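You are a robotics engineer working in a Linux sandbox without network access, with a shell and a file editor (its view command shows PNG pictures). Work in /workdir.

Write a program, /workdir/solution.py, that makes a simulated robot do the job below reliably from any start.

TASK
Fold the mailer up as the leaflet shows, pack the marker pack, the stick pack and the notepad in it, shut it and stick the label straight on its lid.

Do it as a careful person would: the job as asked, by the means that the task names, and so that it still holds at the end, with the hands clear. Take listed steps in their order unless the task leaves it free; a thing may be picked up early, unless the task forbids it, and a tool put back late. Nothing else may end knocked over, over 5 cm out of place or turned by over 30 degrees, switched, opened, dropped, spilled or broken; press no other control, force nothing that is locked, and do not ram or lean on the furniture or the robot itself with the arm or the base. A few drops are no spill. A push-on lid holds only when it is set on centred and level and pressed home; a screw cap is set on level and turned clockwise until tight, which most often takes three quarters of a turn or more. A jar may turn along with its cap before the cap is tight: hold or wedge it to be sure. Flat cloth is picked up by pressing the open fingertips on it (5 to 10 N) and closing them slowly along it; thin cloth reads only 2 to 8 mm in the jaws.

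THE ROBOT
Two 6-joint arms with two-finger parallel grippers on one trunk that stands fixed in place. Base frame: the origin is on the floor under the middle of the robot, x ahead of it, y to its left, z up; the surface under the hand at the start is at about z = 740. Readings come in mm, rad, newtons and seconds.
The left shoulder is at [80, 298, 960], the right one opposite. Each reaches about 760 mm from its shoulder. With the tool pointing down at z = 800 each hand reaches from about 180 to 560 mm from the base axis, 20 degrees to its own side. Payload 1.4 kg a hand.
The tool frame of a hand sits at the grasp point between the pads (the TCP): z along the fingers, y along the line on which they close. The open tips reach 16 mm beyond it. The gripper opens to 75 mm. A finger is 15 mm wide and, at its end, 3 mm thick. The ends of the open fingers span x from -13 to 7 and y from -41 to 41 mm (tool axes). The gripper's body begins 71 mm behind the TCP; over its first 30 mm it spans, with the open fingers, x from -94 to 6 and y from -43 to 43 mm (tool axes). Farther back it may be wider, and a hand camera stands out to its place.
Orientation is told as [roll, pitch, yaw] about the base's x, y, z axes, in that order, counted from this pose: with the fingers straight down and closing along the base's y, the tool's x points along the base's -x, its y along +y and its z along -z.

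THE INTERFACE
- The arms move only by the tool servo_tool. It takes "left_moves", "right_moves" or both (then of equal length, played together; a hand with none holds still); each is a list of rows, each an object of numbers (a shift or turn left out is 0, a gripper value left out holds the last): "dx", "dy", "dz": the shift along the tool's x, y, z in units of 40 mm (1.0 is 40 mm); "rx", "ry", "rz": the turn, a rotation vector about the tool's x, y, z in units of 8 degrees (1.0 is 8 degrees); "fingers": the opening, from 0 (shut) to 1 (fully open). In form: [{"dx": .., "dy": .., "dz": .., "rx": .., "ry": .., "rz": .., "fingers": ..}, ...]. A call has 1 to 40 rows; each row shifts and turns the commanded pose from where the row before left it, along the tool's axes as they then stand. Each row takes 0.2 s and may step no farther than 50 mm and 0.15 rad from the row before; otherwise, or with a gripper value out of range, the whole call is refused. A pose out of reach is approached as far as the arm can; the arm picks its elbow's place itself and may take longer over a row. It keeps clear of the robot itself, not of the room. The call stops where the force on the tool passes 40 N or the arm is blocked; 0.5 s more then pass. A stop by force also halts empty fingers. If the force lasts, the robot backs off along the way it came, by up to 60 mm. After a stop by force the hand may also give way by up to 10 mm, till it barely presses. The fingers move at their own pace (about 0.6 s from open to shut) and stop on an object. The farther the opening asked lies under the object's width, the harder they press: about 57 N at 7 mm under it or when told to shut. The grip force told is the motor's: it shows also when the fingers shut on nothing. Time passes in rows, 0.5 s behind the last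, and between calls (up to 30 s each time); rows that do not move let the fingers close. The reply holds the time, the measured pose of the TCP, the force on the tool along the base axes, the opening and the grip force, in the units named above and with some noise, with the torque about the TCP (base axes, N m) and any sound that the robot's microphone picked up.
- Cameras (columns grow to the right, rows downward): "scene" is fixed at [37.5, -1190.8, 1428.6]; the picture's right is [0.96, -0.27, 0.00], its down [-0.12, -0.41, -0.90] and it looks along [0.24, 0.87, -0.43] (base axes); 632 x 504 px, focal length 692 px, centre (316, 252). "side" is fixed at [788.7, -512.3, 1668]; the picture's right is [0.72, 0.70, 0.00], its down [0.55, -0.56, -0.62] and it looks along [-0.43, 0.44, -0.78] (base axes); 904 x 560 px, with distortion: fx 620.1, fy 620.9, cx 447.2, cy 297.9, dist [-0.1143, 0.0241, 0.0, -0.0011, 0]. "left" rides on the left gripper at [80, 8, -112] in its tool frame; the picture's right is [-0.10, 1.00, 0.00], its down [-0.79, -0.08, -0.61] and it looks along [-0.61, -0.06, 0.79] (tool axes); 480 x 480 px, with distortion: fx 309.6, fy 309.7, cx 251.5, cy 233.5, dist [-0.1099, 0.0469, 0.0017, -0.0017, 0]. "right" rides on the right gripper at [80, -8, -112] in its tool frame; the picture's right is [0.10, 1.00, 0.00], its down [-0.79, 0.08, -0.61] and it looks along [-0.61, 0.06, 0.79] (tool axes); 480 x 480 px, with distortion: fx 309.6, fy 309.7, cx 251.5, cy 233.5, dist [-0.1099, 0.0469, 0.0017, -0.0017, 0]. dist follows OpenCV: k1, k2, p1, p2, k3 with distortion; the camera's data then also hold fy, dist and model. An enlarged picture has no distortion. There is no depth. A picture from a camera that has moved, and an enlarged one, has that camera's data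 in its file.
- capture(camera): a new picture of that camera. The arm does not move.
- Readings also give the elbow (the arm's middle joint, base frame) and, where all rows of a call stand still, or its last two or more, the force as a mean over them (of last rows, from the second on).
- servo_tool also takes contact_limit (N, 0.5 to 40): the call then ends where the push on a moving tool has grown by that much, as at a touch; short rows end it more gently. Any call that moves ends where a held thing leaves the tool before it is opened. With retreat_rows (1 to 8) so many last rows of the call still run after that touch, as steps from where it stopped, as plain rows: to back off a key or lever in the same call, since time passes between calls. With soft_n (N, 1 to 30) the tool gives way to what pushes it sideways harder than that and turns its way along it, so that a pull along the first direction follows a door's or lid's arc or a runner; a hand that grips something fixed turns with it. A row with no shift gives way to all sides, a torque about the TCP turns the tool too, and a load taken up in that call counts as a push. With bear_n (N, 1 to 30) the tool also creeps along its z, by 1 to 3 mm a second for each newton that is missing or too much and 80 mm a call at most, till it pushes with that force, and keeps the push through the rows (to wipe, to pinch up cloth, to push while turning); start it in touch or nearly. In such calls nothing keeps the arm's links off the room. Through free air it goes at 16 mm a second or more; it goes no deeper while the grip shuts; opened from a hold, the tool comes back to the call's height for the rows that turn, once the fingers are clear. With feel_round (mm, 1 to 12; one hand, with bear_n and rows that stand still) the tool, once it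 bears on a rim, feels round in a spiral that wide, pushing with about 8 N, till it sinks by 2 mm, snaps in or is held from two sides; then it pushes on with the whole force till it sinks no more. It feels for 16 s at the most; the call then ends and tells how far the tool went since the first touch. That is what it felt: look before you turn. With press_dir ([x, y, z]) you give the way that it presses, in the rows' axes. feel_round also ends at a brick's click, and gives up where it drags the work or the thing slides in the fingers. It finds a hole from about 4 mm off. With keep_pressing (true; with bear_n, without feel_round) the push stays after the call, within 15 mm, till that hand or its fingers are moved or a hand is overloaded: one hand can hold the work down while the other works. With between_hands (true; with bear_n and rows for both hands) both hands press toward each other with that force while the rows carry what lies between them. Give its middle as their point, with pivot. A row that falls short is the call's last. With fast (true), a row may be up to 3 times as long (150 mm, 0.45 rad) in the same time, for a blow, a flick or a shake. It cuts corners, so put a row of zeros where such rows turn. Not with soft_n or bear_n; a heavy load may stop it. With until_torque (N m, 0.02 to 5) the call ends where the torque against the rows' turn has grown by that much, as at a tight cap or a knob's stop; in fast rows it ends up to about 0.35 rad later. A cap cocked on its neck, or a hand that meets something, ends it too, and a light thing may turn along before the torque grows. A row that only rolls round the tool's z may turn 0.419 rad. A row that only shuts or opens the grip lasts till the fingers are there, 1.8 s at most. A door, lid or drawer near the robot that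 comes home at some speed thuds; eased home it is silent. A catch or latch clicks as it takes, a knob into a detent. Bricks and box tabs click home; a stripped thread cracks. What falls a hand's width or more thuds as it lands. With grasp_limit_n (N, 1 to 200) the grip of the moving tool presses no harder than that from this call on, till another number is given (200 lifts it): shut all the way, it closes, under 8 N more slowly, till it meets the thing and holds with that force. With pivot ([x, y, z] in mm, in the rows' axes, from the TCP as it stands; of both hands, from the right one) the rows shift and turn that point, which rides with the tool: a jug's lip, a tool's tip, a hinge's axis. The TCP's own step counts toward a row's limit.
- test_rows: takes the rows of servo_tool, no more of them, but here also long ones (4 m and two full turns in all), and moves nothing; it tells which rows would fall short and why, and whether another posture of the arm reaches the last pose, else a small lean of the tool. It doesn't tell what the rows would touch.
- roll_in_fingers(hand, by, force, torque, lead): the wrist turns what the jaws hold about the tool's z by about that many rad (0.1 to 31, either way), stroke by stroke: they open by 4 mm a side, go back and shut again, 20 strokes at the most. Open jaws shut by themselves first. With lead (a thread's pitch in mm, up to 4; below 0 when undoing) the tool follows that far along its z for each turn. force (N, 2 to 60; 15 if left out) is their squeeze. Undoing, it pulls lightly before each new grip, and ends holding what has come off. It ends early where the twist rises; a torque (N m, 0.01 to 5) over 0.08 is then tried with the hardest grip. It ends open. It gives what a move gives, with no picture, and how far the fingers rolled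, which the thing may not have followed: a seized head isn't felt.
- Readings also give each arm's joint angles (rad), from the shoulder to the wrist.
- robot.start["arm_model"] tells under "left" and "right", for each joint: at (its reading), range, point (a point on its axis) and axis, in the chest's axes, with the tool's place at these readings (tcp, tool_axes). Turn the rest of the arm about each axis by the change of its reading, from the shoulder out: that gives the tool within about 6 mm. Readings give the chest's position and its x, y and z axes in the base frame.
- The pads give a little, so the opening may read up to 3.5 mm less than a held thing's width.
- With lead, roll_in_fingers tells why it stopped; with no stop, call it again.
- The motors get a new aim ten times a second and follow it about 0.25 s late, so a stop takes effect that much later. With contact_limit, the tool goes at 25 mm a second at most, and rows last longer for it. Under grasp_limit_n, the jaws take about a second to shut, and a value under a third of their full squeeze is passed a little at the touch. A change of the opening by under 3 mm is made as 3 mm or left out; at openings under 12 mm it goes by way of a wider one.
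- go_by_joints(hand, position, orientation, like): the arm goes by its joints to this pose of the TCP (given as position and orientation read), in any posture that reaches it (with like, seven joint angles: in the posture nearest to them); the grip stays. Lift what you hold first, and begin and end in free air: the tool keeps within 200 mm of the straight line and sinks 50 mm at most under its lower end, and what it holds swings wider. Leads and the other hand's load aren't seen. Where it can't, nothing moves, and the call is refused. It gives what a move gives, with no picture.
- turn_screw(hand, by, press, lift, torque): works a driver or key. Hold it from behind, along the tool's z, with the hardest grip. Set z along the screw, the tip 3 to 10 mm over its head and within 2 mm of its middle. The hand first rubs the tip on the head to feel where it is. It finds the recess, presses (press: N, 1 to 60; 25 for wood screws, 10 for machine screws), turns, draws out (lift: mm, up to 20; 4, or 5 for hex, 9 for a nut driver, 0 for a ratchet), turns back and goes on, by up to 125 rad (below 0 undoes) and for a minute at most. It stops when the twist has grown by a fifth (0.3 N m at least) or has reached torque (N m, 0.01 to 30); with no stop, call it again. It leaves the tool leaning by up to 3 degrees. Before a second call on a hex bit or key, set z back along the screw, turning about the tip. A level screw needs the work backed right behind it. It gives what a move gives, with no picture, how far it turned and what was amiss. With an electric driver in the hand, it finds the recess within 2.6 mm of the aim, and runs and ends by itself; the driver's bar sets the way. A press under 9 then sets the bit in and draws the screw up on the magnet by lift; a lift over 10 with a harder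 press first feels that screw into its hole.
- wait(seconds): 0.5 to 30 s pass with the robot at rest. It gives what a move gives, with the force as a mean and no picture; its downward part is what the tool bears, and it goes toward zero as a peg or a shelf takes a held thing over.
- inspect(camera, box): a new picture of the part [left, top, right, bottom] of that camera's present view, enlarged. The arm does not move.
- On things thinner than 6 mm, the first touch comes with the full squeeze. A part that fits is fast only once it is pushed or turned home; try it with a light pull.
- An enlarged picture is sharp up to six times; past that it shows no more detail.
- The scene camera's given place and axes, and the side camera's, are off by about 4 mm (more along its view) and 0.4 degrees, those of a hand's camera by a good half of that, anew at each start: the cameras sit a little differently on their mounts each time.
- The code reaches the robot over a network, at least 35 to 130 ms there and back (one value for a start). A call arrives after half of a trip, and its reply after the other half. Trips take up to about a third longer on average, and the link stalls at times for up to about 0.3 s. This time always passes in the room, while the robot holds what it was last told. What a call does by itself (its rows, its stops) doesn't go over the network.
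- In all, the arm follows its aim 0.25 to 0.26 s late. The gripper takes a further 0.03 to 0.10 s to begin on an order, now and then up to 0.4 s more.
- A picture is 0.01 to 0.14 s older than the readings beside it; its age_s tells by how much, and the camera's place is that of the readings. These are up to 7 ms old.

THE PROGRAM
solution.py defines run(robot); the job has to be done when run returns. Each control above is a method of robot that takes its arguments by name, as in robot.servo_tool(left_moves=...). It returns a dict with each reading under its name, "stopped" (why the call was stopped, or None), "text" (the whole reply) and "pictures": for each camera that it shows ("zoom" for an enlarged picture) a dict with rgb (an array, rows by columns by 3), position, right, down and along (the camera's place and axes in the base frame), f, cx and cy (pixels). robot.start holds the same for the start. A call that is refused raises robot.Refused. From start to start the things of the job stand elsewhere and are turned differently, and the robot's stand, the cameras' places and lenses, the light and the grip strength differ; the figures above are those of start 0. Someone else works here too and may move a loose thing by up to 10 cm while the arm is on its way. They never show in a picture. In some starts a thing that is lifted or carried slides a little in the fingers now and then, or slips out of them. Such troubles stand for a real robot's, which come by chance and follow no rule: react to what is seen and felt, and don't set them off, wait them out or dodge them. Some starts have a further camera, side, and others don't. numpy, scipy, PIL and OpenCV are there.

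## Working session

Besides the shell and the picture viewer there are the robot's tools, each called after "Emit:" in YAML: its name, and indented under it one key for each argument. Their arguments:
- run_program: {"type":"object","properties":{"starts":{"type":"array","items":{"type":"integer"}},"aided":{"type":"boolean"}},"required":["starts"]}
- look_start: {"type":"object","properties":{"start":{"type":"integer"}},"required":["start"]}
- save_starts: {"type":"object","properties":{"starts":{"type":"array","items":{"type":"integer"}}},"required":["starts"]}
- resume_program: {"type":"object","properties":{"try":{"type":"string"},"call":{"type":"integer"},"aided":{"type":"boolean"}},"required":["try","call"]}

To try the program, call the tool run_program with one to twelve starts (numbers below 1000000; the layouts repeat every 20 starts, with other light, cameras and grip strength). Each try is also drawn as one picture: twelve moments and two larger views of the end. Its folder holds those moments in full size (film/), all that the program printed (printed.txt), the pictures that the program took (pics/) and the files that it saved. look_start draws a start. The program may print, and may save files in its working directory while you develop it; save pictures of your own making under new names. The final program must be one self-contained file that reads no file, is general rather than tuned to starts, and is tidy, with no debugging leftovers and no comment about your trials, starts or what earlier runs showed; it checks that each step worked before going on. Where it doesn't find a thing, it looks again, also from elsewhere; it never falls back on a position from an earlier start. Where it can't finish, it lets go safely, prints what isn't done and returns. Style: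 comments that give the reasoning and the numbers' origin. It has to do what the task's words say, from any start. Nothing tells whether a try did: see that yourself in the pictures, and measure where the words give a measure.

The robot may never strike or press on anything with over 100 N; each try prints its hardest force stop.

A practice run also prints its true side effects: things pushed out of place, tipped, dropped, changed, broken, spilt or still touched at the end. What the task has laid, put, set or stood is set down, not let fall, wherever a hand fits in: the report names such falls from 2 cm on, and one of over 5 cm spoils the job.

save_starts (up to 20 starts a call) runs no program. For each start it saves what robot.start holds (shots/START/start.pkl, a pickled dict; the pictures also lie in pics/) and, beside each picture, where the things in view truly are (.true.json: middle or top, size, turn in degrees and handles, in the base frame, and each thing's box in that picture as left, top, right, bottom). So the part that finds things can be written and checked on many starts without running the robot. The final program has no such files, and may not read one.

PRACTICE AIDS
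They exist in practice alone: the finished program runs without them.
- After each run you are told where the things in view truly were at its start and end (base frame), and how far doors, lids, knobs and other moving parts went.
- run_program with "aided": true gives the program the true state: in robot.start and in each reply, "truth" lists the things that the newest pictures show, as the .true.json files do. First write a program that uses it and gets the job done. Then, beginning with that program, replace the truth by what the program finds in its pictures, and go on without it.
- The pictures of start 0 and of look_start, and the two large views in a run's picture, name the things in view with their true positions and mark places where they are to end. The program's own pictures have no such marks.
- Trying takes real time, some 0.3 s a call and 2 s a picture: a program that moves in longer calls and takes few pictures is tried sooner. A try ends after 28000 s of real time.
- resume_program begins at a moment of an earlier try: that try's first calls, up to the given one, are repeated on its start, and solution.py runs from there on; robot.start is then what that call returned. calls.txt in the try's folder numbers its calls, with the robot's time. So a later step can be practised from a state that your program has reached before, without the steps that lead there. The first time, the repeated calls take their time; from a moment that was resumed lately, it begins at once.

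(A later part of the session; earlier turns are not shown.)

Emit:
run_program:
  starts: [174,122,142,169,170,171,172,173,175,176,177,179]
  aided: true

```text
start 174: the program ran to its end; ended at 1830 s after 944 calls; force stops 0; side effects: none; picture: runs/123_start174/film.png
truly, at the start (base frame, mm): mailer middle [448.0, 75.0, 741.0], turned -79.0 degrees; marker pack middle [699.0, 331.0, 750.0], turned -55.0 degrees; mailer inside top [451.0, 76.0, 743.0], turned -79.0 degrees; stick pack middle [575.0, 340.0, 750.0], turned -163.0 degrees; notepad middle [391.0, 382.0, 749.0], turned -98.0 degrees; label middle [639.0, -242.0, 815.0], turned -122.0 degrees; mailer front wall middle [353.0, 57.0, 741.0], turned to 0.0 degrees (shut 90.0, open 0.0); mailer right front ear middle [379.0, -69.0, 741.0], turned to -0.0 degrees (shut 90.0, open 0.0); mailer left front ear middle [329.0, 183.0, 741.0], turned to -0.0 degrees (shut 90.0, open 0.0); mailer left inner wall middle [408.0, 278.0, 741.0], turned to 0.0 degrees (shut 90.0, open 0.0); mailer left wall top middle [414.0, 244.0, 741.0], turned to 0.0 degrees (shut 90.0, open 0.0); mailer right outer wall middle [474.0, -58.0, 741.0], turned to 0.0 degrees (shut 90.0, open 0.0); mailer left outer wall middle [421.0, 209.0, 741.0], turned to 0.0 degrees (shut 90.0, open 0.0); mailer right wall top middle [481.0, -93.0, 741.0], turned to 0.0 degrees (shut 90.0, open 0.0); mailer right inner wall middle [488.0, -128.0, 741.0], turned to 0.0 degrees (shut 90.0, open 0.0); mailer left back ear middle [516.0, 220.0, 741.0], turned to 0.0 degrees (shut 90.0, open 0.0)
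truly, at the end (base frame, mm): mailer middle [449.0, 35.0, 741.0], turned -86.0 degrees; marker pack middle [484.0, 36.0, 753.0], turned -87.0 degrees; mailer inside top [453.0, 36.0, 743.0], turned -86.0 degrees; stick pack middle [431.0, 32.0, 753.0], turned 93.0 degrees; notepad middle [448.0, 29.0, 773.0], turned 94.0 degrees; label middle [451.0, 14.0, 806.0], turned -85.0 degrees; mailer left wall top middle [443.0, 135.0, 806.0], turned to 93.1 degrees (shut 90.0, open 0.0); mailer left front ear middle [407.0, 133.0, 773.0], turned to 89.6 degrees (shut 90.0, open 0.0); mailer left outer wall middle [442.0, 139.0, 774.0], turned to 89.6 degrees (shut 90.0, open 0.0); mailer left inner wall middle [443.0, 131.0, 774.0], turned to 86.3 degrees (shut 90.0, open 0.0); mailer left lid wing middle [444.0, 124.0, 780.0], turned to 96.2 degrees (shut 90.0, open 0.0); mailer left back ear middle [477.0, 138.0, 772.0], turned to 89.6 degrees (shut 90.0, open 0.0); mailer right front ear middle [421.0, -67.0, 773.0], turned to 89.6 degrees (shut 90.0, open 0.0); mailer right wall top middle [456.0, -65.0, 806.0], turned to 93.3 degrees (shut 90.0, open 0.0); mailer right outer wall middle [456.0, -68.0, 774.0], turned to 89.6 degrees (shut 90.0, open 0.0); mailer front wall middle [385.0, 31.0, 774.0], turned to 89.4 degrees (shut 90.0, open 0.0)
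truly, parts that move: mailer front wall turns from 90 (shut) to 0 (open) degrees: 0 at the start, -0.2 to 148.4 on the way, 89.4 at the end; mailer right front ear turns from 90 (shut) to 0 (open) degrees: -0 at the start, -34 to 156 on the way, 89.6 at the end; mailer left front ear turns from 90 (shut) to 0 (open) degrees: -0 at the start, -34 to 157.7 on the way, 89.6 at the end; mailer left inner wall turns from 90 (shut) to 0 (open) degrees: 0 at the start, 0 to 129.3 on the way, 86.3 at the end; mailer left wall top turns from 90 (shut) to 0 (open) degrees: 0 at the start, -0.1 to 94.3 on the way, 93.1 at the end; mailer right outer wall turns from 90 (shut) to 0 (open) degrees: 0 at the start, 0 to 90.5 on the way, 89.6 at the end; mailer left outer wall turns from 90 (shut) to 0 (open) degrees: 0 at the start, 0 to 90.5 on the way, 89.6 at the end; mailer right wall top turns from 90 (shut) to 0 (open) degrees: 0 at the start, -0.4 to 94 on the way, 93.3 at the end

start 122: the program ran to its end; ended at 1997 s after 965 calls; force stops 0; side effects: none; picture: runs/123_start122/film.png
truly, at the start (base frame, mm): mailer middle [383.0, 50.0, 741.0], turned -91.0 degrees; marker pack middle [549.0, 373.0, 750.0], turned 176.0 degrees; mailer inside top [387.0, 50.0, 743.0], turned -91.0 degrees; stick pack middle [503.0, 534.0, 750.0], turned -147.0 degrees; notepad middle [352.0, 505.0, 749.0], turned 48.0 degrees; label middle [478.0, -359.0, 815.0], turned -59.0 degrees; label feeder middle [513.0, -338.0, 777.0], turned -59.0 degrees; mailer left front ear middle [290.0, 180.0, 741.0], turned to -0.0 degrees (shut 90.0, open 0.0); mailer left inner wall middle [386.0, 257.0, 741.0], turned to 0.0 degrees (shut 90.0, open 0.0); mailer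 left wall top middle [385.0, 221.0, 741.0], turned to 0.0 degrees (shut 90.0, open 0.0); mailer right inner wall middle [380.0, -158.0, 741.0], turned to 0.0 degrees (shut 90.0, open 0.0); mailer left outer wall middle [385.0, 186.0, 741.0], turned to 0.0 degrees (shut 90.0, open 0.0); mailer right wall top middle [380.0, -122.0, 741.0], turned to 0.0 degrees (shut 90.0, open 0.0); mailer left back ear middle [480.0, 177.0, 741.0], turned to 0.0 degrees (shut 90.0, open 0.0); mailer front wall middle [287.0, 51.0, 741.0], turned to 0.0 degrees (shut 90.0, open 0.0); mailer right front ear middle [286.0, -78.0, 741.0], turned to -0.0 degrees (shut 90.0, open 0.0)
truly, at the end (base frame, mm): mailer middle [441.0, -47.0, 741.0], turned -77.0 degrees; marker pack middle [474.0, -40.0, 753.0], turned 104.0 degrees; mailer inside top [445.0, -46.0, 743.0], turned -77.0 degrees; stick pack middle [422.0, -54.0, 753.0], turned 105.0 degrees; notepad middle [439.0, -46.0, 773.0], turned -76.0 degrees; label middle [442.0, -61.0, 806.0], turned -77.0 degrees; label feeder middle [513.0, -338.0, 777.0], turned -59.0 degrees; mailer right front ear middle [430.0, -152.0, 773.0], turned to 89.6 degrees (shut 90.0, open 0.0); mailer right wall top middle [464.0, -144.0, 806.0], turned to 92.3 degrees (shut 90.0, open 0.0); mailer right outer wall middle [465.0, -147.0, 774.0], turned to 89.6 degrees (shut 90.0, open 0.0); mailer right inner wall middle [463.0, -141.0, 774.0], turned to 87.1 degrees (shut 90.0, open 0.0); mailer right lid wing middle [462.0, -134.0, 780.0], turned to 95.5 degrees (shut 90.0, open 0.0); mailer front wall middle [379.0, -61.0, 774.0], turned to 89.4 degrees (shut 90.0, open 0.0); mailer tuck flap middle [382.0, -61.0, 773.0], turned to 88.5 degrees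 (shut 90.0, open 0.0); mailer right back ear middle [498.0, -136.0, 772.0], turned to 89.6 degrees (shut 90.0, open 0.0); mailer left wall top middle [418.0, 51.0, 806.0], turned to 91.4 degrees (shut 90.0, open 0.0)
truly, parts that move: mailer left front ear turns from 90 (shut) to 0 (open) degrees: -0 at the start, -52.6 to 157.1 on the way, 89.6 at the end; mailer left inner wall turns from 90 (shut) to 0 (open) degrees: 0 at the start, 0 to 131.6 on the way, 88 at the end; mailer left wall top turns from 90 (shut) to 0 (open) degrees: 0 at the start, 0 to 92.7 on the way, 91.4 at the end; mailer right inner wall turns from 90 (shut) to 0 (open) degrees: 0 at the start, 0 to 130.2 on the way, 87.1 at the end; mailer left outer wall turns from 90 (shut) to 0 (open) degrees: 0 at the start, 0 to 90.5 on the way, 89.6 at the end; mailer right wall top turns from 90 (shut) to 0 (open) degrees: 0 at the start, 0 to 93.8 on the way, 92.3 at the end; mailer left back ear turns from 90 (shut) to 0 (open) degrees: 0 at the start, 0 to 160.3 on the way, 89.6 at the end; mailer front wall turns from 90 (shut) to 0 (open) degrees: 0 at the start, 0 to 153.2 on the way, 89.4 at the end

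start 142: the program ran to its end; ended at 1955 s after 991 calls; force stops 0; side effects: none; picture: runs/123_start142/film.png
truly, at the start (base frame, mm): mailer middle [383.0, 50.0, 741.0], turned -91.0 degrees; marker pack middle [549.0, 373.0, 750.0], turned 176.0 degrees; mailer inside top [387.0, 50.0, 743.0], turned -91.0 degrees; stick pack middle [503.0, 534.0, 750.0], turned -147.0 degrees; notepad middle [352.0, 505.0, 749.0], turned 48.0 degrees; label middle [478.0, -359.0, 815.0], turned -59.0 degrees; mailer left inner wall middle [386.0, 257.0, 741.0], turned to 0.0 degrees (shut 90.0, open 0.0); mailer left wall top middle [385.0, 221.0, 741.0], turned to 0.0 degrees (shut 90.0, open 0.0); label feeder middle [513.0, -338.0, 777.0], turned -59.0 degrees; mailer left front ear middle [290.0, 180.0, 741.0], turned to -0.0 degrees (shut 90.0, open 0.0); mailer left outer wall middle [385.0, 186.0, 741.0], turned to 0.0 degrees (shut 90.0, open 0.0); mailer right inner wall middle [380.0, -158.0, 741.0], turned to 0.0 degrees (shut 90.0, open 0.0); mailer left back ear middle [480.0, 177.0, 741.0], turned to 0.0 degrees (shut 90.0, open 0.0); mailer right wall top middle [380.0, -122.0, 741.0], turned to 0.0 degrees (shut 90.0, open 0.0); mailer right front ear middle [286.0, -78.0, 741.0], turned to -0.0 degrees (shut 90.0, open 0.0); mailer right outer wall middle [381.0, -86.0, 741.0], turned to 0.0 degrees (shut 90.0, open 0.0)
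truly, at the end (base frame, mm): mailer middle [433.0, -43.0, 741.0], turned -73.0 degrees; marker pack middle [467.0, -38.0, 753.0], turned 108.0 degrees; mailer inside top [436.0, -42.0, 743.0], turned -73.0 degrees; stick pack middle [417.0, -57.0, 753.0], turned 105.0 degrees; notepad middle [432.0, -45.0, 773.0], turned -74.0 degrees; label middle [434.0, -61.0, 806.0], turned -72.0 degrees; label feeder middle [513.0, -338.0, 777.0], turned -59.0 degrees; mailer right front ear middle [428.0, -149.0, 773.0], turned to 89.6 degrees (shut 90.0, open 0.0); mailer right wall top middle [462.0, -139.0, 807.0], turned to 87.4 degrees (shut 90.0, open 0.0); mailer right outer wall middle [463.0, -142.0, 774.0], turned to 89.6 degrees (shut 90.0, open 0.0); mailer right inner wall middle [461.0, -135.0, 775.0], turned to 92.0 degrees (shut 90.0, open 0.0); mailer right lid wing middle [459.0, -129.0, 780.0], turned to 94.0 degrees (shut 90.0, open 0.0); mailer left wall top middle [403.0, 53.0, 806.0], turned to 92.9 degrees (shut 90.0, open 0.0); mailer front wall middle [371.0, -62.0, 774.0], turned to 89.4 degrees (shut 90.0, open 0.0); mailer tuck flap middle [374.0, -61.0, 773.0], turned to 88.3 degrees (shut 90.0, open 0.0); mailer right back ear middle [495.0, -129.0, 772.0], turned to 89.6 degrees (shut 90.0, open 0.0)
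truly, parts that move: mailer left inner wall turns from 90 (shut) to 0 (open) degrees: 0 at the start, -0.1 to 131.7 on the way, 86.5 at the end; mailer left wall top turns from 90 (shut) to 0 (open) degrees: 0 at the start, -0.1 to 93.9 on the way, 92.9 at the end; mailer left front ear turns from 90 (shut) to 0 (open) degrees: -0 at the start, -48.7 to 158.9 on the way, 89.6 at the end; mailer left outer wall turns from 90 (shut) to 0 (open) degrees: 0 at the start, 0 to 90.5 on the way, 89.6 at the end; mailer right inner wall turns from 90 (shut) to 0 (open) degrees: 0 at the start, 0 to 128.8 on the way, 92 at the end; mailer left back ear turns from 90 (shut) to 0 (open) degrees: 0 at the start, 0 to 157.5 on the way, 89.6 at the end; mailer right wall top turns from 90 (shut) to 0 (open) degrees: 0 at the start, 0 to 88.8 on the way, 87.4 at the end; mailer right front ear turns from 90 (shut) to 0 (open) degrees: -0 at the start, -48.7 to 158.6 on the way, 89.6 at the end

start 169: the program ran to its end; ended at 2846 s after 1463 calls; force stops 0; side effects: none; picture: runs/123_start169/film.png
truly, at the start (base frame, mm): mailer middle [457.0, -36.0, 741.0], turned 125.0 degrees; marker pack middle [607.0, 297.0, 750.0], turned 131.0 degrees; mailer inside top [454.0, -38.0, 743.0], turned 125.0 degrees; stick pack middle [335.0, 258.0, 750.0], turned -106.0 degrees; notepad middle [605.0, 156.0, 749.0], turned 139.0 degrees; label middle [457.0, -408.0, 815.0], turned -78.0 degrees; mailer lid middle [300.0, -146.0, 741.0], turned to 0.0 degrees (shut 90.0, open 0.0); mailer back wall middle [378.0, -91.0, 741.0], turned to -0.0 degrees (shut 90.0, open 0.0); mailer left lid wing middle [366.0, -242.0, 741.0], turned to 0.0 degrees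 (shut 90.0, open 0.0); mailer left back ear middle [453.0, -196.0, 741.0], turned to 0.0 degrees (shut 90.0, open 0.0); mailer right inner wall middle [339.0, 134.0, 741.0], turned to 0.0 degrees (shut 90.0, open 0.0); mailer tuck flap middle [225.0, -198.0, 741.0], turned to -0.0 degrees (shut 90.0, open 0.0); mailer right wall top middle [359.0, 105.0, 741.0], turned to 0.0 degrees (shut 90.0, open 0.0); mailer right lid wing middle [233.0, -51.0, 741.0], turned to 0.0 degrees (shut 90.0, open 0.0); mailer right outer wall middle [379.0, 75.0, 741.0], turned to 0.0 degrees (shut 90.0, open 0.0); mailer left outer wall middle [535.0, -148.0, 741.0], turned to 0.0 degrees (shut 90.0, open 0.0)
truly, at the end (base frame, mm): mailer middle [442.0, -10.0, 741.0], turned -77.0 degrees; marker pack middle [466.0, -1.0, 753.0], turned 105.0 degrees; mailer inside top [446.0, -10.0, 743.0], turned -77.0 degrees; stick pack middle [418.0, -16.0, 753.0], turned 103.0 degrees; notepad middle [430.0, -8.0, 773.0], turned -74.0 degrees; label middle [457.0, -408.0, 815.0], turned -78.0 degrees; label feeder middle [497.0, -399.0, 777.0], turned -78.0 degrees; mailer left lid wing middle [455.0, 84.0, 868.0], turned to 95.6 degrees (shut 90.0, open 0.0); mailer left wall top middle [420.0, 87.0, 807.0], turned to 89.6 degrees (shut 90.0, open 0.0); mailer right front ear middle [430.0, -116.0, 773.0], turned to 89.6 degrees (shut 90.0, open 0.0); mailer right wall top middle [465.0, -108.0, 807.0], turned to 88.4 degrees (shut 90.0, open 0.0); mailer left front ear middle [386.0, 79.0, 773.0], turned to 89.9 degrees (shut 90.0, open 0.0); mailer left outer wall middle [419.0, 90.0, 774.0], turned to 89.6 degrees (shut 90.0, open 0.0); mailer right lid wing middle [495.0, -91.0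, 868.0], turned to 93.2 degrees (shut 90.0, open 0.0); mailer left inner wall middle [421.0, 83.0, 775.0], turned to 89.8 degrees (shut 90.0, open 0.0); mailer right outer wall middle [465.0, -111.0, 774.0], turned to 89.6 degrees (shut 90.0, open 0.0)
truly, parts that move: mailer lid turns from 90 (shut) to 0 (open) degrees: 0 at the start, -27.5 to 25.8 on the way, 4.4 at the end; mailer back wall turns from 90 (shut) to 0 (open) degrees: -0 at the start, -0 to 91.1 on the way, 90.7 at the end; mailer left lid wing turns from 90 (shut) to 0 (open) degrees: 0 at the start, 0 to 164.9 on the way, 95.6 at the end; mailer left back ear turns from 90 (shut) to 0 (open) degrees: 0 at the start, 0 to 160.7 on the way, 90 at the end; mailer right inner wall turns from 90 (shut) to 0 (open) degrees: 0 at the start, 0 to 126.8 on the way, 91 at the end; mailer tuck flap turns from 90 (shut) to 0 (open) degrees: -0 at the start, -0 to 116.8 on the way, 69.4 at the end; mailer right wall top turns from 90 (shut) to 0 (open) degrees: 0 at the start, 0 to 89.6 on the way, 88.4 at the end; mailer right lid wing turns from 90 (shut) to 0 (open) degrees: 0 at the start, 0 to 157.8 on the way, 93.2 at the end

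start 170: the program ran to its end; ended at 2482 s after 1234 calls; force stops 0; side effects: none; picture: runs/123_start170/film.png
truly, at the start (base frame, mm): mailer middle [316.0, 62.0, 741.0], turned -89.0 degrees; marker pack middle [381.0, 367.0, 750.0], turned 177.0 degrees; mailer inside top [320.0, 62.0, 743.0], turned -89.0 degrees; stick pack middle [303.0, 461.0, 750.0], turned 122.0 degrees; notepad middle [573.0, 277.0, 749.0], turned -10.0 degrees; label middle [529.0, -198.0, 815.0], turned -88.0 degrees; mailer front wall middle [220.0, 59.0, 741.0], turned to 0.0 degrees (shut 90.0, open 0.0); mailer right front ear middle [224.0, -69.0, 741.0], turned to -0.0 degrees (shut 90.0, open 0.0); mailer left inner wall middle [311.0, 269.0, 741.0], turned to 0.0 degrees (shut 90.0, open 0.0); mailer right outer wall middle [319.0, -74.0, 741.0], turned to 0.0 degrees (shut 90.0, open 0.0); mailer left wall top middle [312.0, 234.0, 741.0], turned to 0.0 degrees (shut 90.0, open 0.0); mailer right wall top middle [320.0, -110.0, 741.0], turned to 0.0 degrees (shut 90.0, open 0.0); mailer back wall middle [413.0, 64.0, 741.0], turned to -0.0 degrees (shut 90.0, open 0.0); mailer left outer wall middle [313.0, 198.0, 741.0], turned to 0.0 degrees (shut 90.0, open 0.0); mailer right back ear middle [414.0, -65.0, 741.0], turned to 0.0 degrees (shut 90.0, open 0.0); mailer right inner wall middle [321.0, -145.0, 741.0], turned to 0.0 degrees (shut 90.0, open 0.0)
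truly, at the end (base frame, mm): mailer middle [466.0, 10.0, 741.0], turned -86.0 degrees; marker pack middle [499.0, 12.0, 753.0], turned 94.0 degrees; mailer inside top [470.0, 10.0, 743.0], turned -86.0 degrees; notepad middle [467.0, 10.0, 773.0], turned -85.0 degrees; label middle [467.0, -4.0, 806.0], turned -87.0 degrees; mailer left wall top middle [459.0, 110.0, 807.0], turned to 87.3 degrees (shut 90.0, open 0.0); mailer left front ear middle [423.0, 107.0, 773.0], turned to 89.6 degrees (shut 90.0, open 0.0); mailer left outer wall middle [459.0, 113.0, 774.0], turned to 89.6 degrees (shut 90.0, open 0.0); mailer right front ear middle [438.0, -93.0, 773.0], turned to 89.6 degrees (shut 90.0, open 0.0); mailer left inner wall middle [459.0, 106.0, 775.0], turned to 92.0 degrees (shut 90.0, open 0.0); mailer right wall top middle [474.0, -90.0, 806.0], turned to 92.8 degrees (shut 90.0, open 0.0); mailer left lid wing middle [460.0, 99.0, 780.0], turned to 95.4 degrees (shut 90.0, open 0.0); mailer right outer wall middle [474.0, -94.0, 774.0], turned to 89.6 degrees (shut 90.0, open 0.0); mailer left back ear middle [494.0, 112.0, 772.0], turned to 89.6 degrees (shut 90.0, open 0.0); mailer right inner wall middle [473.0, -86.0, 774.0], turned to 86.5 degrees (shut 90.0, open 0.0); mailer right lid wing middle [474.0, -80.0, 780.0], turned to 95.5 degrees (shut 90.0, open 0.0)
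truly, parts that move: mailer front wall turns from 90 (shut) to 0 (open) degrees: 0 at the start, 0 to 150.5 on the way, 89.4 at the end; mailer right front ear turns from 90 (shut) to 0 (open) degrees: -0 at the start, -42.5 to 156.8 on the way, 89.6 at the end; mailer left inner wall turns from 90 (shut) to 0 (open) degrees: 0 at the start, 0 to 130.4 on the way, 92 at the end; mailer right outer wall turns from 90 (shut) to 0 (open) degrees: 0 at the start, 0 to 90.5 on the way, 89.6 at the end; mailer left wall top turns from 90 (shut) to 0 (open) degrees: 0 at the start, 0 to 89.3 on the way, 87.3 at the end; mailer right wall top turns from 90 (shut) to 0 (open) degrees: 0 at the start, -0.1 to 94 on the way, 92.8 at the end; mailer back wall turns from 90 (shut) to 0 (open) degrees: -0 at the start, -0.2 to 91.2 on the way, 90.7 at the end; mailer left outer wall turns from 90 (shut) to 0 (open) degrees: 0 at the start, 0 to 90.5 on the way, 89.6 at the end

start 171: the program ran to its end; ended at 2132 s after 1056 calls; force stops 2, the hardest at 47 N; side effects: none; picture: runs/123_start171/film.png
truly, at the start (base frame, mm): mailer middle [345.0, 61.0, 741.0], turned -98.0 degrees; marker pack middle [533.0, 319.0, 750.0], turned -98.0 degrees; mailer inside top [349.0, 60.0, 743.0], turned -98.0 degrees; stick pack middle [509.0, 485.0, 750.0], turned -46.0 degrees; notepad middle [327.0, 407.0, 749.0], turned -45.0 degrees; label middle [284.0, -310.0, 815.0], turned -97.0 degrees; mailer right front ear middle [234.0, -54.0, 741.0], turned to -0.0 degrees (shut 90.0, open 0.0); mailer right outer wall middle [327.0, -74.0, 741.0], turned to 0.0 degrees (shut 90.0, open 0.0); mailer left front ear middle [268.0, 201.0, 741.0],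 turned to -0.0 degrees (shut 90.0, open 0.0); mailer front wall middle [250.0, 73.0, 741.0], turned to 0.0 degrees (shut 90.0, open 0.0); mailer right wall top middle [323.0, -110.0, 741.0], turned to 0.0 degrees (shut 90.0, open 0.0); mailer left inner wall middle [373.0, 266.0, 741.0], turned to 0.0 degrees (shut 90.0, open 0.0); mailer left wall top middle [368.0, 231.0, 741.0], turned to 0.0 degrees (shut 90.0, open 0.0); mailer right inner wall middle [318.0, -145.0, 741.0], turned to 0.0 degrees (shut 90.0, open 0.0); mailer left outer wall middle [363.0, 195.0, 741.0], turned to 0.0 degrees (shut 90.0, open 0.0); mailer right back ear middle [423.0, -80.0, 741.0], turned to 0.0 degrees (shut 90.0, open 0.0)
truly, at the end (base frame, mm): mailer middle [443.0, 23.0, 741.0], turned -74.0 degrees; marker pack middle [481.0, 31.0, 753.0], turned -74.0 degrees; mailer inside top [447.0, 24.0, 743.0], turned -74.0 degrees; stick pack middle [432.0, 11.0, 753.0], turned 108.0 degrees; notepad middle [446.0, 20.0, 773.0], turned 106.0 degrees; label middle [448.0, 5.0, 806.0], turned -73.0 degrees; label feeder middle [324.0, -315.0, 777.0], turned -97.0 degrees; mailer left wall top middle [415.0, 119.0, 806.0], turned to 93.0 degrees (shut 90.0, open 0.0); mailer left front ear middle [381.0, 109.0, 773.0], turned to 89.6 degrees (shut 90.0, open 0.0); mailer left outer wall middle [414.0, 122.0, 774.0], turned to 89.6 degrees (shut 90.0, open 0.0); mailer left inner wall middle [416.0, 115.0, 774.0], turned to 86.4 degrees (shut 90.0, open 0.0); mailer left lid wing middle [418.0, 109.0, 780.0], turned to 95.5 degrees (shut 90.0, open 0.0); mailer left back ear middle [448.0, 129.0, 772.0], turned to 89.6 degrees (shut 90.0, open 0.0); mailer right front ear middle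 [438.0, -83.0, 773.0], turned to 89.6 degrees (shut 90.0, open 0.0); mailer right wall top middle [472.0, -73.0, 806.0], turned to 92.5 degrees (shut 90.0, open 0.0); mailer right outer wall middle [473.0, -77.0, 774.0], turned to 89.6 degrees (shut 90.0, open 0.0)
truly, parts that move: mailer right front ear turns from 90 (shut) to 0 (open) degrees: -0 at the start, -49.2 to 157.2 on the way, 89.6 at the end; mailer right outer wall turns from 90 (shut) to 0 (open) degrees: 0 at the start, 0 to 90.5 on the way, 89.6 at the end; mailer left front ear turns from 90 (shut) to 0 (open) degrees: -0 at the start, -49.2 to 156.9 on the way, 89.6 at the end; mailer front wall turns from 90 (shut) to 0 (open) degrees: 0 at the start, 0 to 152.2 on the way, 89.4 at the end; mailer right wall top turns from 90 (shut) to 0 (open) degrees: 0 at the start, -0.1 to 93.8 on the way, 92.5 at the end; mailer left inner wall turns from 90 (shut) to 0 (open) degrees: 0 at the start, 0 to 131.6 on the way, 86.4 at the end; mailer left wall top turns from 90 (shut) to 0 (open) degrees: 0 at the start, -0.1 to 94 on the way, 93 at the end; mailer right inner wall turns from 90 (shut) to 0 (open) degrees: 0 at the start, 0 to 129.4 on the way, 86.8 at the end

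start 172: the program ran to its end; ended at 2107 s after 1067 calls; force stops 0; side effects: none; picture: runs/123_start172/film.png
truly, at the start (base frame, mm): mailer middle [433.0, 134.0, 741.0], turned 136.0 degrees; marker pack middle [467.0, 450.0, 750.0], turned -79.0 degrees; mailer inside top [430.0, 131.0, 743.0], turned 136.0 degrees; stick pack middle [200.0, 309.0, 750.0], turned -99.0 degrees; notepad middle [276.0, 427.0, 749.0], turned -102.0 degrees; label middle [352.0, -286.0, 815.0], turned -63.0 degrees; mailer lid middle [300.0, -3.0, 741.0], turned to 0.0 degrees (shut 90.0, open 0.0); mailer tuck flap middle [236.0, -69.0, 741.0], turned to -0.0 degrees (shut 90.0, open 0.0); mailer right lid wing middle [215.0, 77.0, 741.0], turned to 0.0 degrees (shut 90.0, open 0.0); mailer back wall middle [366.0, 65.0, 741.0], turned to -0.0 degrees (shut 90.0, open 0.0); mailer left lid wing middle [382.0, -85.0, 741.0], turned to 0.0 degrees (shut 90.0, open 0.0); mailer right back ear middle [274.0, 155.0, 741.0], turned to 0.0 degrees (shut 90.0, open 0.0); mailer right inner wall middle [284.0, 278.0, 741.0], turned to 0.0 degrees (shut 90.0, open 0.0); mailer right wall top middle [310.0, 254.0, 741.0], turned to 0.0 degrees (shut 90.0, open 0.0); mailer right outer wall middle [335.0, 229.0, 741.0], turned to 0.0 degrees (shut 90.0, open 0.0); mailer left back ear middle [459.0, -24.0, 741.0], turned to 0.0 degrees (shut 90.0, open 0.0)
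truly, at the end (base frame, mm): mailer middle [417.0, -5.0, 741.0], turned -79.0 degrees; marker pack middle [454.0, -3.0, 753.0], turned -78.0 degrees; mailer inside top [421.0, -4.0, 743.0], turned -79.0 degrees; stick pack middle [400.0, -1.0, 753.0], turned 101.0 degrees; notepad middle [420.0, -2.0, 773.0], turned 100.0 degrees; label middle [420.0, -25.0, 806.0], turned -81.0 degrees; label feeder middle [388.0, -268.0, 777.0], turned -63.0 degrees; mailer left wall top middle [399.0, 93.0, 806.0], turned to 93.0 degrees (shut 90.0, open 0.0); mailer right front ear middle [401.0, -110.0, 773.0], turned to 89.6 degrees (shut 90.0, open 0.0); mailer right wall top middle [436.0, -104.0, 807.0], turned to 88.0 degrees (shut 90.0, open 0.0); mailer left front ear middle [364.0, 86.0, 773.0], turned to 89.6 degrees (shut 90.0, open 0.0); mailer left outer wall middle [398.0, 96.0, 774.0], turned to 89.6 degrees (shut 90.0, open 0.0); mailer right outer wall middle [437.0, -107.0, 774.0], turned to 89.6 degrees (shut 90.0, open 0.0); mailer left inner wall middle [399.0, 89.0, 774.0], turned to 86.3 degrees (shut 90.0, open 0.0); mailer left lid wing middle [401.0, 84.0, 780.0], turned to 93.8 degrees (shut 90.0, open 0.0); mailer right inner wall middle [435.0, -100.0, 775.0], turned to 91.3 degrees (shut 90.0, open 0.0)
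truly, parts that move: mailer lid turns from 90 (shut) to 0 (open) degrees: 0 at the start, -25.7 to 91.2 on the way, 91.2 at the end; mailer tuck flap turns from 90 (shut) to 0 (open) degrees: -0 at the start, -0 to 118.6 on the way, 88.4 at the end; mailer right lid wing turns from 90 (shut) to 0 (open) degrees: 0 at the start, 0 to 159.9 on the way, 94.9 at the end; mailer back wall turns from 90 (shut) to 0 (open) degrees: -0 at the start, -0.1 to 91.1 on the way, 91 at the end; mailer left lid wing turns from 90 (shut) to 0 (open) degrees: 0 at the start, 0 to 158.4 on the way, 93.8 at the end; mailer right back ear turns from 90 (shut) to 0 (open) degrees: 0 at the start, 0 to 160.8 on the way, 89.6 at the end; mailer right inner wall turns from 90 (shut) to 0 (open) degrees: 0 at the start, 0 to 132 on the way, 91.3 at the end; mailer right wall top turns from 90 (shut) to 0 (open) degrees: 0 at the start, -0.2 to 89.5 on the way, 88 at the end

start 173: the program ran to its end; ended at 2039 s after 1034 calls; force stops 0; side effects: none; picture: runs/123_start173/film.png
truly, at the start (base frame, mm): mailer middle [494.0, -181.0, 741.0], turned -3.0 degrees; marker pack middle [583.0, 262.0, 750.0], turned -63.0 degrees; mailer inside top [494.0, -177.0, 743.0], turned -3.0 degrees; stick pack middle [366.0, 160.0, 750.0], turned 176.0 degrees; notepad middle [261.0, 206.0, 749.0], turned -70.0 degrees; label middle [515.0, -412.0, 815.0], turned -113.0 degrees; mailer left front ear middle [361.0, -270.0, 741.0], turned to -0.0 degrees (shut 90.0, open 0.0); mailer left outer wall middle [358.0, -175.0, 741.0], turned to 0.0 degrees (shut 90.0, open 0.0); mailer left wall top middle [322.0, -173.0, 741.0], turned to 0.0 degrees (shut 90.0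, open 0.0); mailer left inner wall middle [287.0, -172.0, 741.0], turned to 0.0 degrees (shut 90.0, open 0.0); mailer front wall middle [489.0, -277.0, 741.0], turned to 0.0 degrees (shut 90.0, open 0.0); mailer left back ear middle [370.0, -80.0, 741.0], turned to 0.0 degrees (shut 90.0, open 0.0); mailer back wall middle [498.0, -84.0, 741.0], turned to -0.0 degrees (shut 90.0, open 0.0); label feeder middle [552.0, -428.0, 777.0], turned -113.0 degrees; mailer left lid wing middle [386.0, 17.0, 741.0], turned to 0.0 degrees (shut 90.0, open 0.0); mailer right front ear middle [618.0, -282.0, 741.0], turned to -0.0 degrees (shut 90.0, open 0.0)
truly, at the end (base frame, mm): mailer middle [411.0, 12.0, 741.0], turned -80.0 degrees; marker pack middle [448.0, 21.0, 753.0], turned 100.0 degrees; mailer inside top [415.0, 13.0, 743.0], turned -80.0 degrees; stick pack middle [396.0, 11.0, 753.0], turned 100.0 degrees; notepad middle [414.0, 13.0, 773.0], turned 99.0 degrees; label middle [417.0, -5.0, 806.0], turned -81.0 degrees; mailer left wall top middle [393.0, 111.0, 806.0], turned to 91.9 degrees (shut 90.0, open 0.0); mailer left front ear middle [358.0, 105.0, 773.0], turned to 89.6 degrees (shut 90.0, open 0.0); mailer left outer wall middle [393.0, 114.0, 774.0], turned to 89.6 degrees (shut 90.0, open 0.0); mailer left inner wall middle [394.0, 107.0, 774.0], turned to 87.5 degrees (shut 90.0, open 0.0); mailer left lid wing middle [395.0, 100.0, 780.0], turned to 96.0 degrees (shut 90.0, open 0.0); mailer left back ear middle [427.0, 117.0, 772.0], turned to 89.6 degrees (shut 90.0, open 0.0); mailer right front ear middle [394.0, -93.0, 773.0], turned to 89.6 degrees (shut 90.0, open 0.0); mailer right wall top middle [429.0, -86.0, 807.0], turned to 87.8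 degrees (shut 90.0, open 0.0); mailer right outer wall middle [430.0, -90.0, 774.0], turned to 89.6 degrees (shut 90.0, open 0.0); label feeder middle [552.0, -428.0, 777.0], turned -113.0 degrees
truly, parts that move: mailer left front ear turns from 90 (shut) to 0 (open) degrees: -0 at the start, -58.1 to 156.3 on the way, 89.6 at the end; mailer left outer wall turns from 90 (shut) to 0 (open) degrees: 0 at the start, 0 to 90.5 on the way, 89.6 at the end; mailer left wall top turns from 90 (shut) to 0 (open) degrees: 0 at the start, 0 to 93.3 on the way, 91.9 at the end; mailer left inner wall turns from 90 (shut) to 0 (open) degrees: 0 at the start, 0 to 129.1 on the way, 87.5 at the end; mailer front wall turns from 90 (shut) to 0 (open) degrees: 0 at the start, 0 to 154.8 on the way, 89.3 at the end; mailer left back ear turns from 90 (shut) to 0 (open) degrees: 0 at the start, 0 to 160.5 on the way, 89.6 at the end; mailer back wall turns from 90 (shut) to 0 (open) degrees: -0 at the start, -0 to 91.2 on the way, 91.1 at the end; mailer left lid wing turns from 90 (shut) to 0 (open) degrees: 0 at the start, 0 to 163.3 on the way, 96 at the end

start 175: the program ran to its end; ended at 1288 s after 658 calls; force stops 0; side effects: none; picture: runs/123_start175/film.png
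truly, at the start (base frame, mm): mailer middle [434.0, -78.0, 741.0], turned -92.0 degrees; marker pack middle [614.0, 168.0, 750.0], turned -47.0 degrees; mailer inside top [438.0, -78.0, 743.0], turned -92.0 degrees; stick pack middle [480.0, 265.0, 750.0], turned -138.0 degrees; notepad middle [381.0, 298.0, 749.0], turned 92.0 degrees; label middle [581.0, -488.0, 815.0], turned -82.0 degrees; mailer left front ear middle [344.0, 55.0, 741.0], turned to -0.0 degrees (shut 90.0, open 0.0); mailer right front ear middle [334.0, -202.0, 741.0], turned to -0.0 degrees (shut 90.0, open 0.0); mailer front wall middle [338.0, -74.0, 741.0], turned to 0.0 degrees (shut 90.0, open 0.0); mailer left inner wall middle [443.0, 129.0, 741.0], turned to 0.0 degrees (shut 90.0, open 0.0); mailer left wall top middle [441.0, 94.0, 741.0], turned to 0.0 degrees (shut 90.0, open 0.0); mailer left outer wall middle [440.0, 58.0, 741.0], turned to 0.0 degrees (shut 90.0, open 0.0); mailer right outer wall middle [429.0, -214.0, 741.0], turned to 0.0 degrees (shut 90.0, open 0.0); mailer right wall top middle [427.0, -249.0, 741.0], turned to 0.0 degrees (shut 90.0, open 0.0); mailer right inner wall middle [426.0, -285.0, 741.0], turned to 0.0 degrees (shut 90.0, open 0.0); mailer left back ear middle [535.0, 47.0, 741.0], turned to 0.0 degrees (shut 90.0, open 0.0)
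truly, at the end (base frame, mm): mailer middle [396.0, 7.0, 741.0], turned -87.0 degrees; marker pack middle [654.0, 225.0, 750.0], turned -46.0 degrees; mailer inside top [400.0, 8.0, 743.0], turned -87.0 degrees; stick pack middle [473.0, 368.0, 750.0], turned -124.0 degrees; notepad middle [372.0, 390.0, 749.0], turned 89.0 degrees; label middle [581.0, -488.0, 815.0], turned -82.0 degrees; mailer left lid wing middle [456.0, 127.0, 870.0], turned to 0.8 degrees (shut 90.0, open 0.0); mailer left wall top middle [390.0, 108.0, 807.0], turned to 87.4 degrees (shut 90.0, open 0.0); mailer left front ear middle [355.0, 106.0, 773.0], turned to 89.6 degrees (shut 90.0, open 0.0); mailer left outer wall middle [390.0, 111.0, 774.0], turned to 89.6 degrees (shut 90.0, open 0.0); mailer right wall top middle [401.0, -93.0, 807.0], turned to 88.4 degrees (shut 90.0, open 0.0); mailer right lid wing middle [468.0, -105.0, 870.0], turned to 0.1 degrees (shut 90.0, open 0.0); mailer left inner wall middle [391.0, 104.0, 775.0], turned to 92.0 degrees (shut 90.0, open 0.0); mailer right front ear middle [366.0, -94.0, 773.0], turned to 89.6 degrees (shut 90.0, open 0.0); mailer left back ear middle [426.0, 109.0, 773.0], turned to 89.6 degrees (shut 90.0, open 0.0); mailer right outer wall middle [401.0, -96.0, 774.0], turned to 89.6 degrees (shut 90.0, open 0.0)
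truly, parts that move: mailer left front ear turns from 90 (shut) to 0 (open) degrees: -0 at the start, -50.1 to 155.6 on the way, 89.6 at the end; mailer right front ear turns from 90 (shut) to 0 (open) degrees: -0 at the start, -50.1 to 159.4 on the way, 89.6 at the end; mailer front wall turns from 90 (shut) to 0 (open) degrees: 0 at the start, 0 to 152.5 on the way, 89.9 at the end; mailer left inner wall turns from 90 (shut) to 0 (open) degrees: 0 at the start, 0 to 128.3 on the way, 92 at the end; mailer left wall top turns from 90 (shut) to 0 (open) degrees: 0 at the start, 0 to 88.5 on the way, 87.4 at the end; mailer left outer wall turns from 90 (shut) to 0 (open) degrees: 0 at the start, 0 to 90.5 on the way, 89.6 at the end; mailer right outer wall turns from 90 (shut) to 0 (open) degrees: 0 at the start, 0 to 90.5 on the way, 89.6 at the end; mailer right wall top turns from 90 (shut) to 0 (open) degrees: 0 at the start, -0.1 to 89.4 on the way, 88.4 at the end

start 176: the program ran to its end; ended at 1931 s after 981 calls; force stops 0; side effects: none; picture: runs/123_start176/film.png
truly, at the start (base frame, mm): mailer middle [456.0, 111.0, 741.0], turned -111.0 degrees; marker pack middle [626.0, 427.0, 750.0], turned 85.0 degrees; mailer inside top [460.0, 109.0, 743.0], turned -111.0 degrees; stick pack middle [388.0, 360.0, 750.0], turned 128.0 degrees; notepad middle [677.0, 264.0, 749.0], turned 146.0 degrees; label middle [419.0, -369.0, 815.0], turned -82.0 degrees; mailer right front ear middle [322.0, 24.0, 741.0], turned to -0.0 degrees (shut 90.0, open 0.0); mailer left front ear middle [413.0, 265.0, 741.0], turned to -0.0 degrees (shut 90.0, open 0.0); mailer front wall middle [366.0, 145.0, 741.0], turned to 0.0 degrees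 (shut 90.0, open 0.0); mailer right wall top middle [395.0, -50.0, 741.0], turned to 0.0 degrees (shut 90.0, open 0.0); mailer right inner wall middle [383.0, -83.0, 741.0], turned to 0.0 degrees (shut 90.0, open 0.0); mailer right outer wall middle [408.0, -16.0, 741.0], turned to 0.0 degrees (shut 90.0, open 0.0); mailer left outer wall middle [505.0, 238.0, 741.0], turned to 0.0 degrees (shut 90.0, open 0.0); mailer left wall top middle [518.0, 271.0, 741.0], turned to 0.0 degrees (shut 90.0, open 0.0); mailer left inner wall middle [530.0, 304.0, 741.0], turned to 0.0 degrees (shut 90.0, open 0.0); mailer right back ear middle [500.0, -43.0, 741.0], turned to 0.0 degrees (shut 90.0, open 0.0)
truly, at the end (base frame, mm): mailer middle [453.0, 11.0, 741.0], turned -74.0 degrees; marker pack middle [484.0, 26.0, 753.0], turned -73.0 degrees; mailer inside top [457.0, 12.0, 743.0], turned -74.0 degrees; stick pack middle [434.0, 8.0, 753.0], turned 106.0 degrees; notepad middle [451.0, 9.0, 773.0], turned 106.0 degrees; label middle [458.0, -5.0, 806.0], turned -74.0 degrees; label feeder middle [459.0, -363.0, 777.0], turned -82.0 degrees; mailer left wall top middle [425.0, 107.0, 806.0], turned to 92.2 degrees (shut 90.0, open 0.0); mailer left front ear middle [391.0, 97.0, 773.0], turned to 89.6 degrees (shut 90.0, open 0.0); mailer left outer wall middle [424.0, 110.0, 774.0], turned to 89.6 degrees (shut 90.0, open 0.0); mailer left inner wall middle [426.0, 103.0, 774.0], turned to 87.2 degrees (shut 90.0, open 0.0); mailer left lid wing middle [428.0, 98.0, 780.0], turned to 92.9 degrees (shut 90.0, open 0.0); mailer left back ear middle [458.0, 117.0, 772.0], turned to 89.6 degrees (shut 90.0, open 0.0); mailer right front ear middle [447.0, -95.0, 773.0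], turned to 89.6 degrees (shut 90.0, open 0.0); mailer right wall top middle [481.0, -85.0, 806.0], turned to 93.0 degrees (shut 90.0, open 0.0); mailer right outer wall middle [482.0, -89.0, 774.0], turned to 89.6 degrees (shut 90.0, open 0.0)
truly, parts that move: mailer right front ear turns from 90 (shut) to 0 (open) degrees: -0 at the start, -46.4 to 158.6 on the way, 89.6 at the end; mailer left front ear turns from 90 (shut) to 0 (open) degrees: -0 at the start, -46.4 to 157.8 on the way, 89.6 at the end; mailer front wall turns from 90 (shut) to 0 (open) degrees: 0 at the start, -0.3 to 151.5 on the way, 89.4 at the end; mailer right wall top turns from 90 (shut) to 0 (open) degrees: 0 at the start, 0 to 94 on the way, 93 at the end; mailer right inner wall turns from 90 (shut) to 0 (open) degrees: 0 at the start, 0 to 128.7 on the way, 86.4 at the end; mailer right outer wall turns from 90 (shut) to 0 (open) degrees: 0 at the start, 0 to 90.5 on the way, 89.6 at the end; mailer left outer wall turns from 90 (shut) to 0 (open) degrees: 0 at the start, 0 to 90.5 on the way, 89.6 at the end; mailer left wall top turns from 90 (shut) to 0 (open) degrees: 0 at the start, 0 to 93.3 on the way, 92.2 at the end

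start 177: the program ran to its end; ended at 2251 s after 1098 calls; force stops 0; side effects: none; picture: runs/123_start177/film.png
truly, at the start (base frame, mm): mailer middle [371.0, 85.0, 741.0], turned -163.0 degrees; marker pack middle [402.0, 383.0, 750.0], turned 83.0 degrees; mailer inside top [372.0, 81.0, 743.0], turned -163.0 degrees; stick pack middle [519.0, 501.0, 750.0], turned -72.0 degrees; notepad middle [234.0, 285.0, 749.0], turned 57.0 degrees; label middle [289.0, -285.0, 815.0], turned -99.0 degrees; label feeder middle [329.0, -292.0, 777.0], turned -99.0 degrees; mailer front wall middle [343.0, 177.0, 741.0], turned to 0.0 degrees (shut 90.0, open 0.0); mailer right front ear middle [220.0, 139.0, 741.0], turned to -0.0 degrees (shut 90.0, open 0.0); mailer tuck flap middle [454.0, -185.0, 741.0], turned to -0.0 degrees (shut 90.0, open 0.0); mailer right lid wing middle [316.0, -133.0, 741.0], turned to 0.0 degrees (shut 90.0, open 0.0); mailer left front ear middle [466.0, 214.0, 741.0], turned to -0.0 degrees (shut 90.0, open 0.0); mailer right outer wall middle [241.0, 45.0, 741.0], turned to -0.0 degrees (shut 90.0, open 0.0); mailer right wall top middle [207.0, 35.0, 741.0], turned to -0.0 degrees (shut 90.0, open 0.0); mailer lid middle [427.0, -98.0, 741.0], turned to 0.0 degrees (shut 90.0, open 0.0); mailer left outer wall middle [501.0, 125.0, 741.0], turned to 0.0 degrees (shut 90.0, open 0.0)
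truly, at the end (base frame, mm): mailer middle [450.0, 14.0, 741.0], turned -75.0 degrees; marker pack middle [478.0, 23.0, 753.0], turned -76.0 degrees; mailer inside top [453.0, 15.0, 743.0], turned -75.0 degrees; stick pack middle [429.0, 9.0, 753.0], turned 104.0 degrees; notepad middle [447.0, 17.0, 773.0], turned -76.0 degrees; label middle [455.0, -5.0, 806.0], turned -76.0 degrees; label feeder middle [329.0, -292.0, 777.0], turned -99.0 degrees; mailer left wall top middle [424.0, 111.0, 806.0], turned to 92.7 degrees (shut 90.0, open 0.0); mailer left front ear middle [390.0, 102.0, 773.0], turned to 89.6 degrees (shut 90.0, open 0.0); mailer left outer wall middle [423.0, 114.0, 774.0], turned to 89.6 degrees (shut 90.0, open 0.0); mailer left inner wall middle [425.0, 107.0, 774.0], turned to 86.6 degrees (shut 90.0, open 0.0); mailer left lid wing middle [427.0, 102.0, 780.0], turned to 93.4 degrees (shut 90.0, open 0.0); mailer left back ear middle [458.0, 120.0, 772.0], turned to 89.6 degrees (shut 90.0, open 0.0); mailer right wall top middle [475.0, -83.0, 806.0], turned to 93.0 degrees (shut 90.0, open 0.0); mailer right outer wall middle [476.0, -86.0, 774.0], turned to 89.6 degrees (shut 90.0, open 0.0); mailer right inner wall middle [474.0, -79.0, 774.0], turned to 86.4 degrees (shut 90.0, open 0.0)
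truly, parts that move: mailer front wall turns from 90 (shut) to 0 (open) degrees: 0 at the start, 0 to 148.5 on the way, 89.4 at the end; mailer right front ear turns from 90 (shut) to 0 (open) degrees: -0 at the start, -34.2 to 157.2 on the way, 89.6 at the end; mailer tuck flap turns from 90 (shut) to 0 (open) degrees: -0 at the start, -0 to 117.9 on the way, 88.1 at the end; mailer right lid wing turns from 90 (shut) to 0 (open) degrees: 0 at the start, -0.2 to 163.5 on the way, 95.5 at the end; mailer left front ear turns from 90 (shut) to 0 (open) degrees: -0 at the start, -34.2 to 158.7 on the way, 89.6 at the end; mailer right outer wall turns from 90 (shut) to 0 (open) degrees: -0 at the start, -0 to 90.5 on the way, 89.6 at the end; mailer right wall top turns from 90 (shut) to 0 (open) degrees: -0 at the start, -0.2 to 93.9 on the way, 93 at the end; mailer lid turns from 90 (shut) to 0 (open) degrees: 0 at the start, -25.7 to 91.5 on the way, 91.5 at the end

start 179: the program ran to its end; ended at 1945 s after 952 calls; force stops 1, the hardest at 40 N; side effects: none; picture: runs/123_start179/film.png
truly, at the start (base frame, mm): mailer middle [441.0, 41.0, 741.0], turned -94.0 degrees; marker pack middle [404.0, 420.0, 750.0], turned 45.0 degrees; mailer inside top [445.0, 41.0, 743.0], turned -94.0 degrees; stick pack middle [544.0, 448.0, 750.0], turned 0.0 degrees; notepad middle [583.0, 337.0, 749.0], turned 23.0 degrees; label middle [503.0, -336.0, 815.0], turned -74.0 degrees; label feeder middle [542.0, -325.0, 777.0], turned -74.0 degrees; mailer right inner wall middle [427.0, -166.0, 741.0], turned to 0.0 degrees (shut 90.0, open 0.0); mailer right wall top middle [429.0, -131.0, 741.0], turned to 0.0 degrees (shut 90.0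, open 0.0); mailer right front ear middle [337.0, -81.0, 741.0], turned to -0.0 degrees (shut 90.0, open 0.0); mailer right outer wall middle [432.0, -95.0, 741.0], turned to 0.0 degrees (shut 90.0, open 0.0); mailer right back ear middle [527.0, -94.0, 741.0], turned to 0.0 degrees (shut 90.0, open 0.0); blue display bottle middle [475.0, 936.0, 797.0], turned -80.0 degrees; mailer left inner wall middle [456.0, 248.0, 741.0], turned to 0.0 degrees (shut 90.0, open 0.0)
truly, at the end (base frame, mm): mailer middle [442.0, 9.0, 741.0], turned -75.0 degrees; marker pack middle [474.0, 16.0, 753.0], turned -76.0 degrees; mailer inside top [446.0, 10.0, 743.0], turned -75.0 degrees; stick pack middle [422.0, -2.0, 753.0], turned -76.0 degrees; notepad middle [441.0, -2.0, 773.0], turned -75.0 degrees; label middle [444.0, -11.0, 806.0], turned -72.0 degrees; mailer left wall top middle [416.0, 105.0, 807.0], turned to 88.0 degrees (shut 90.0, open 0.0); mailer left front ear middle [381.0, 96.0, 773.0], turned to 89.6 degrees (shut 90.0, open 0.0); mailer left outer wall middle [415.0, 109.0, 774.0], turned to 89.6 degrees (shut 90.0, open 0.0); label feeder middle [542.0, -325.0, 777.0], turned -74.0 degrees; mailer left inner wall middle [417.0, 102.0, 775.0], turned to 91.4 degrees (shut 90.0, open 0.0); mailer left lid wing middle [418.0, 96.0, 780.0], turned to 94.4 degrees (shut 90.0, open 0.0); mailer left back ear middle [449.0, 114.0, 772.0], turned to 89.6 degrees (shut 90.0, open 0.0); mailer right front ear middle [434.0, -97.0, 773.0], turned to 89.6 degrees (shut 90.0, open 0.0); mailer right wall top middle [469.0, -88.0, 806.0], turned to 93.1 degrees (shut 90.0, open 0.0); mailer right outer wall middle [470.0, -91.0, 774.0], turned to 89.6 degrees (shut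 90.0, open 0.0)
truly, parts that move: mailer right inner wall turns from 90 (shut) to 0 (open) degrees: 0 at the start, 0 to 129.1 on the way, 86.3 at the end; mailer right wall top turns from 90 (shut) to 0 (open) degrees: 0 at the start, 0 to 94 on the way, 93.1 at the end; mailer right front ear turns from 90 (shut) to 0 (open) degrees: -0 at the start, -33.4 to 157.1 on the way, 89.6 at the end; mailer right outer wall turns from 90 (shut) to 0 (open) degrees: 0 at the start, 0 to 90.6 on the way, 89.6 at the end; mailer right back ear turns from 90 (shut) to 0 (open) degrees: 0 at the start, 0 to 158 on the way, 89.6 at the end; mailer left inner wall turns from 90 (shut) to 0 (open) degrees: 0 at the start, 0 to 129.4 on the way, 91.4 at the end; mailer left front ear turns from 90 (shut) to 0 (open) degrees: -0 at the start, -33.4 to 156.6 on the way, 89.6 at the end; mailer front wall turns from 90 (shut) to 0 (open) degrees: 0 at the start, 0 to 148.3 on the way, 89.3 at the end
```

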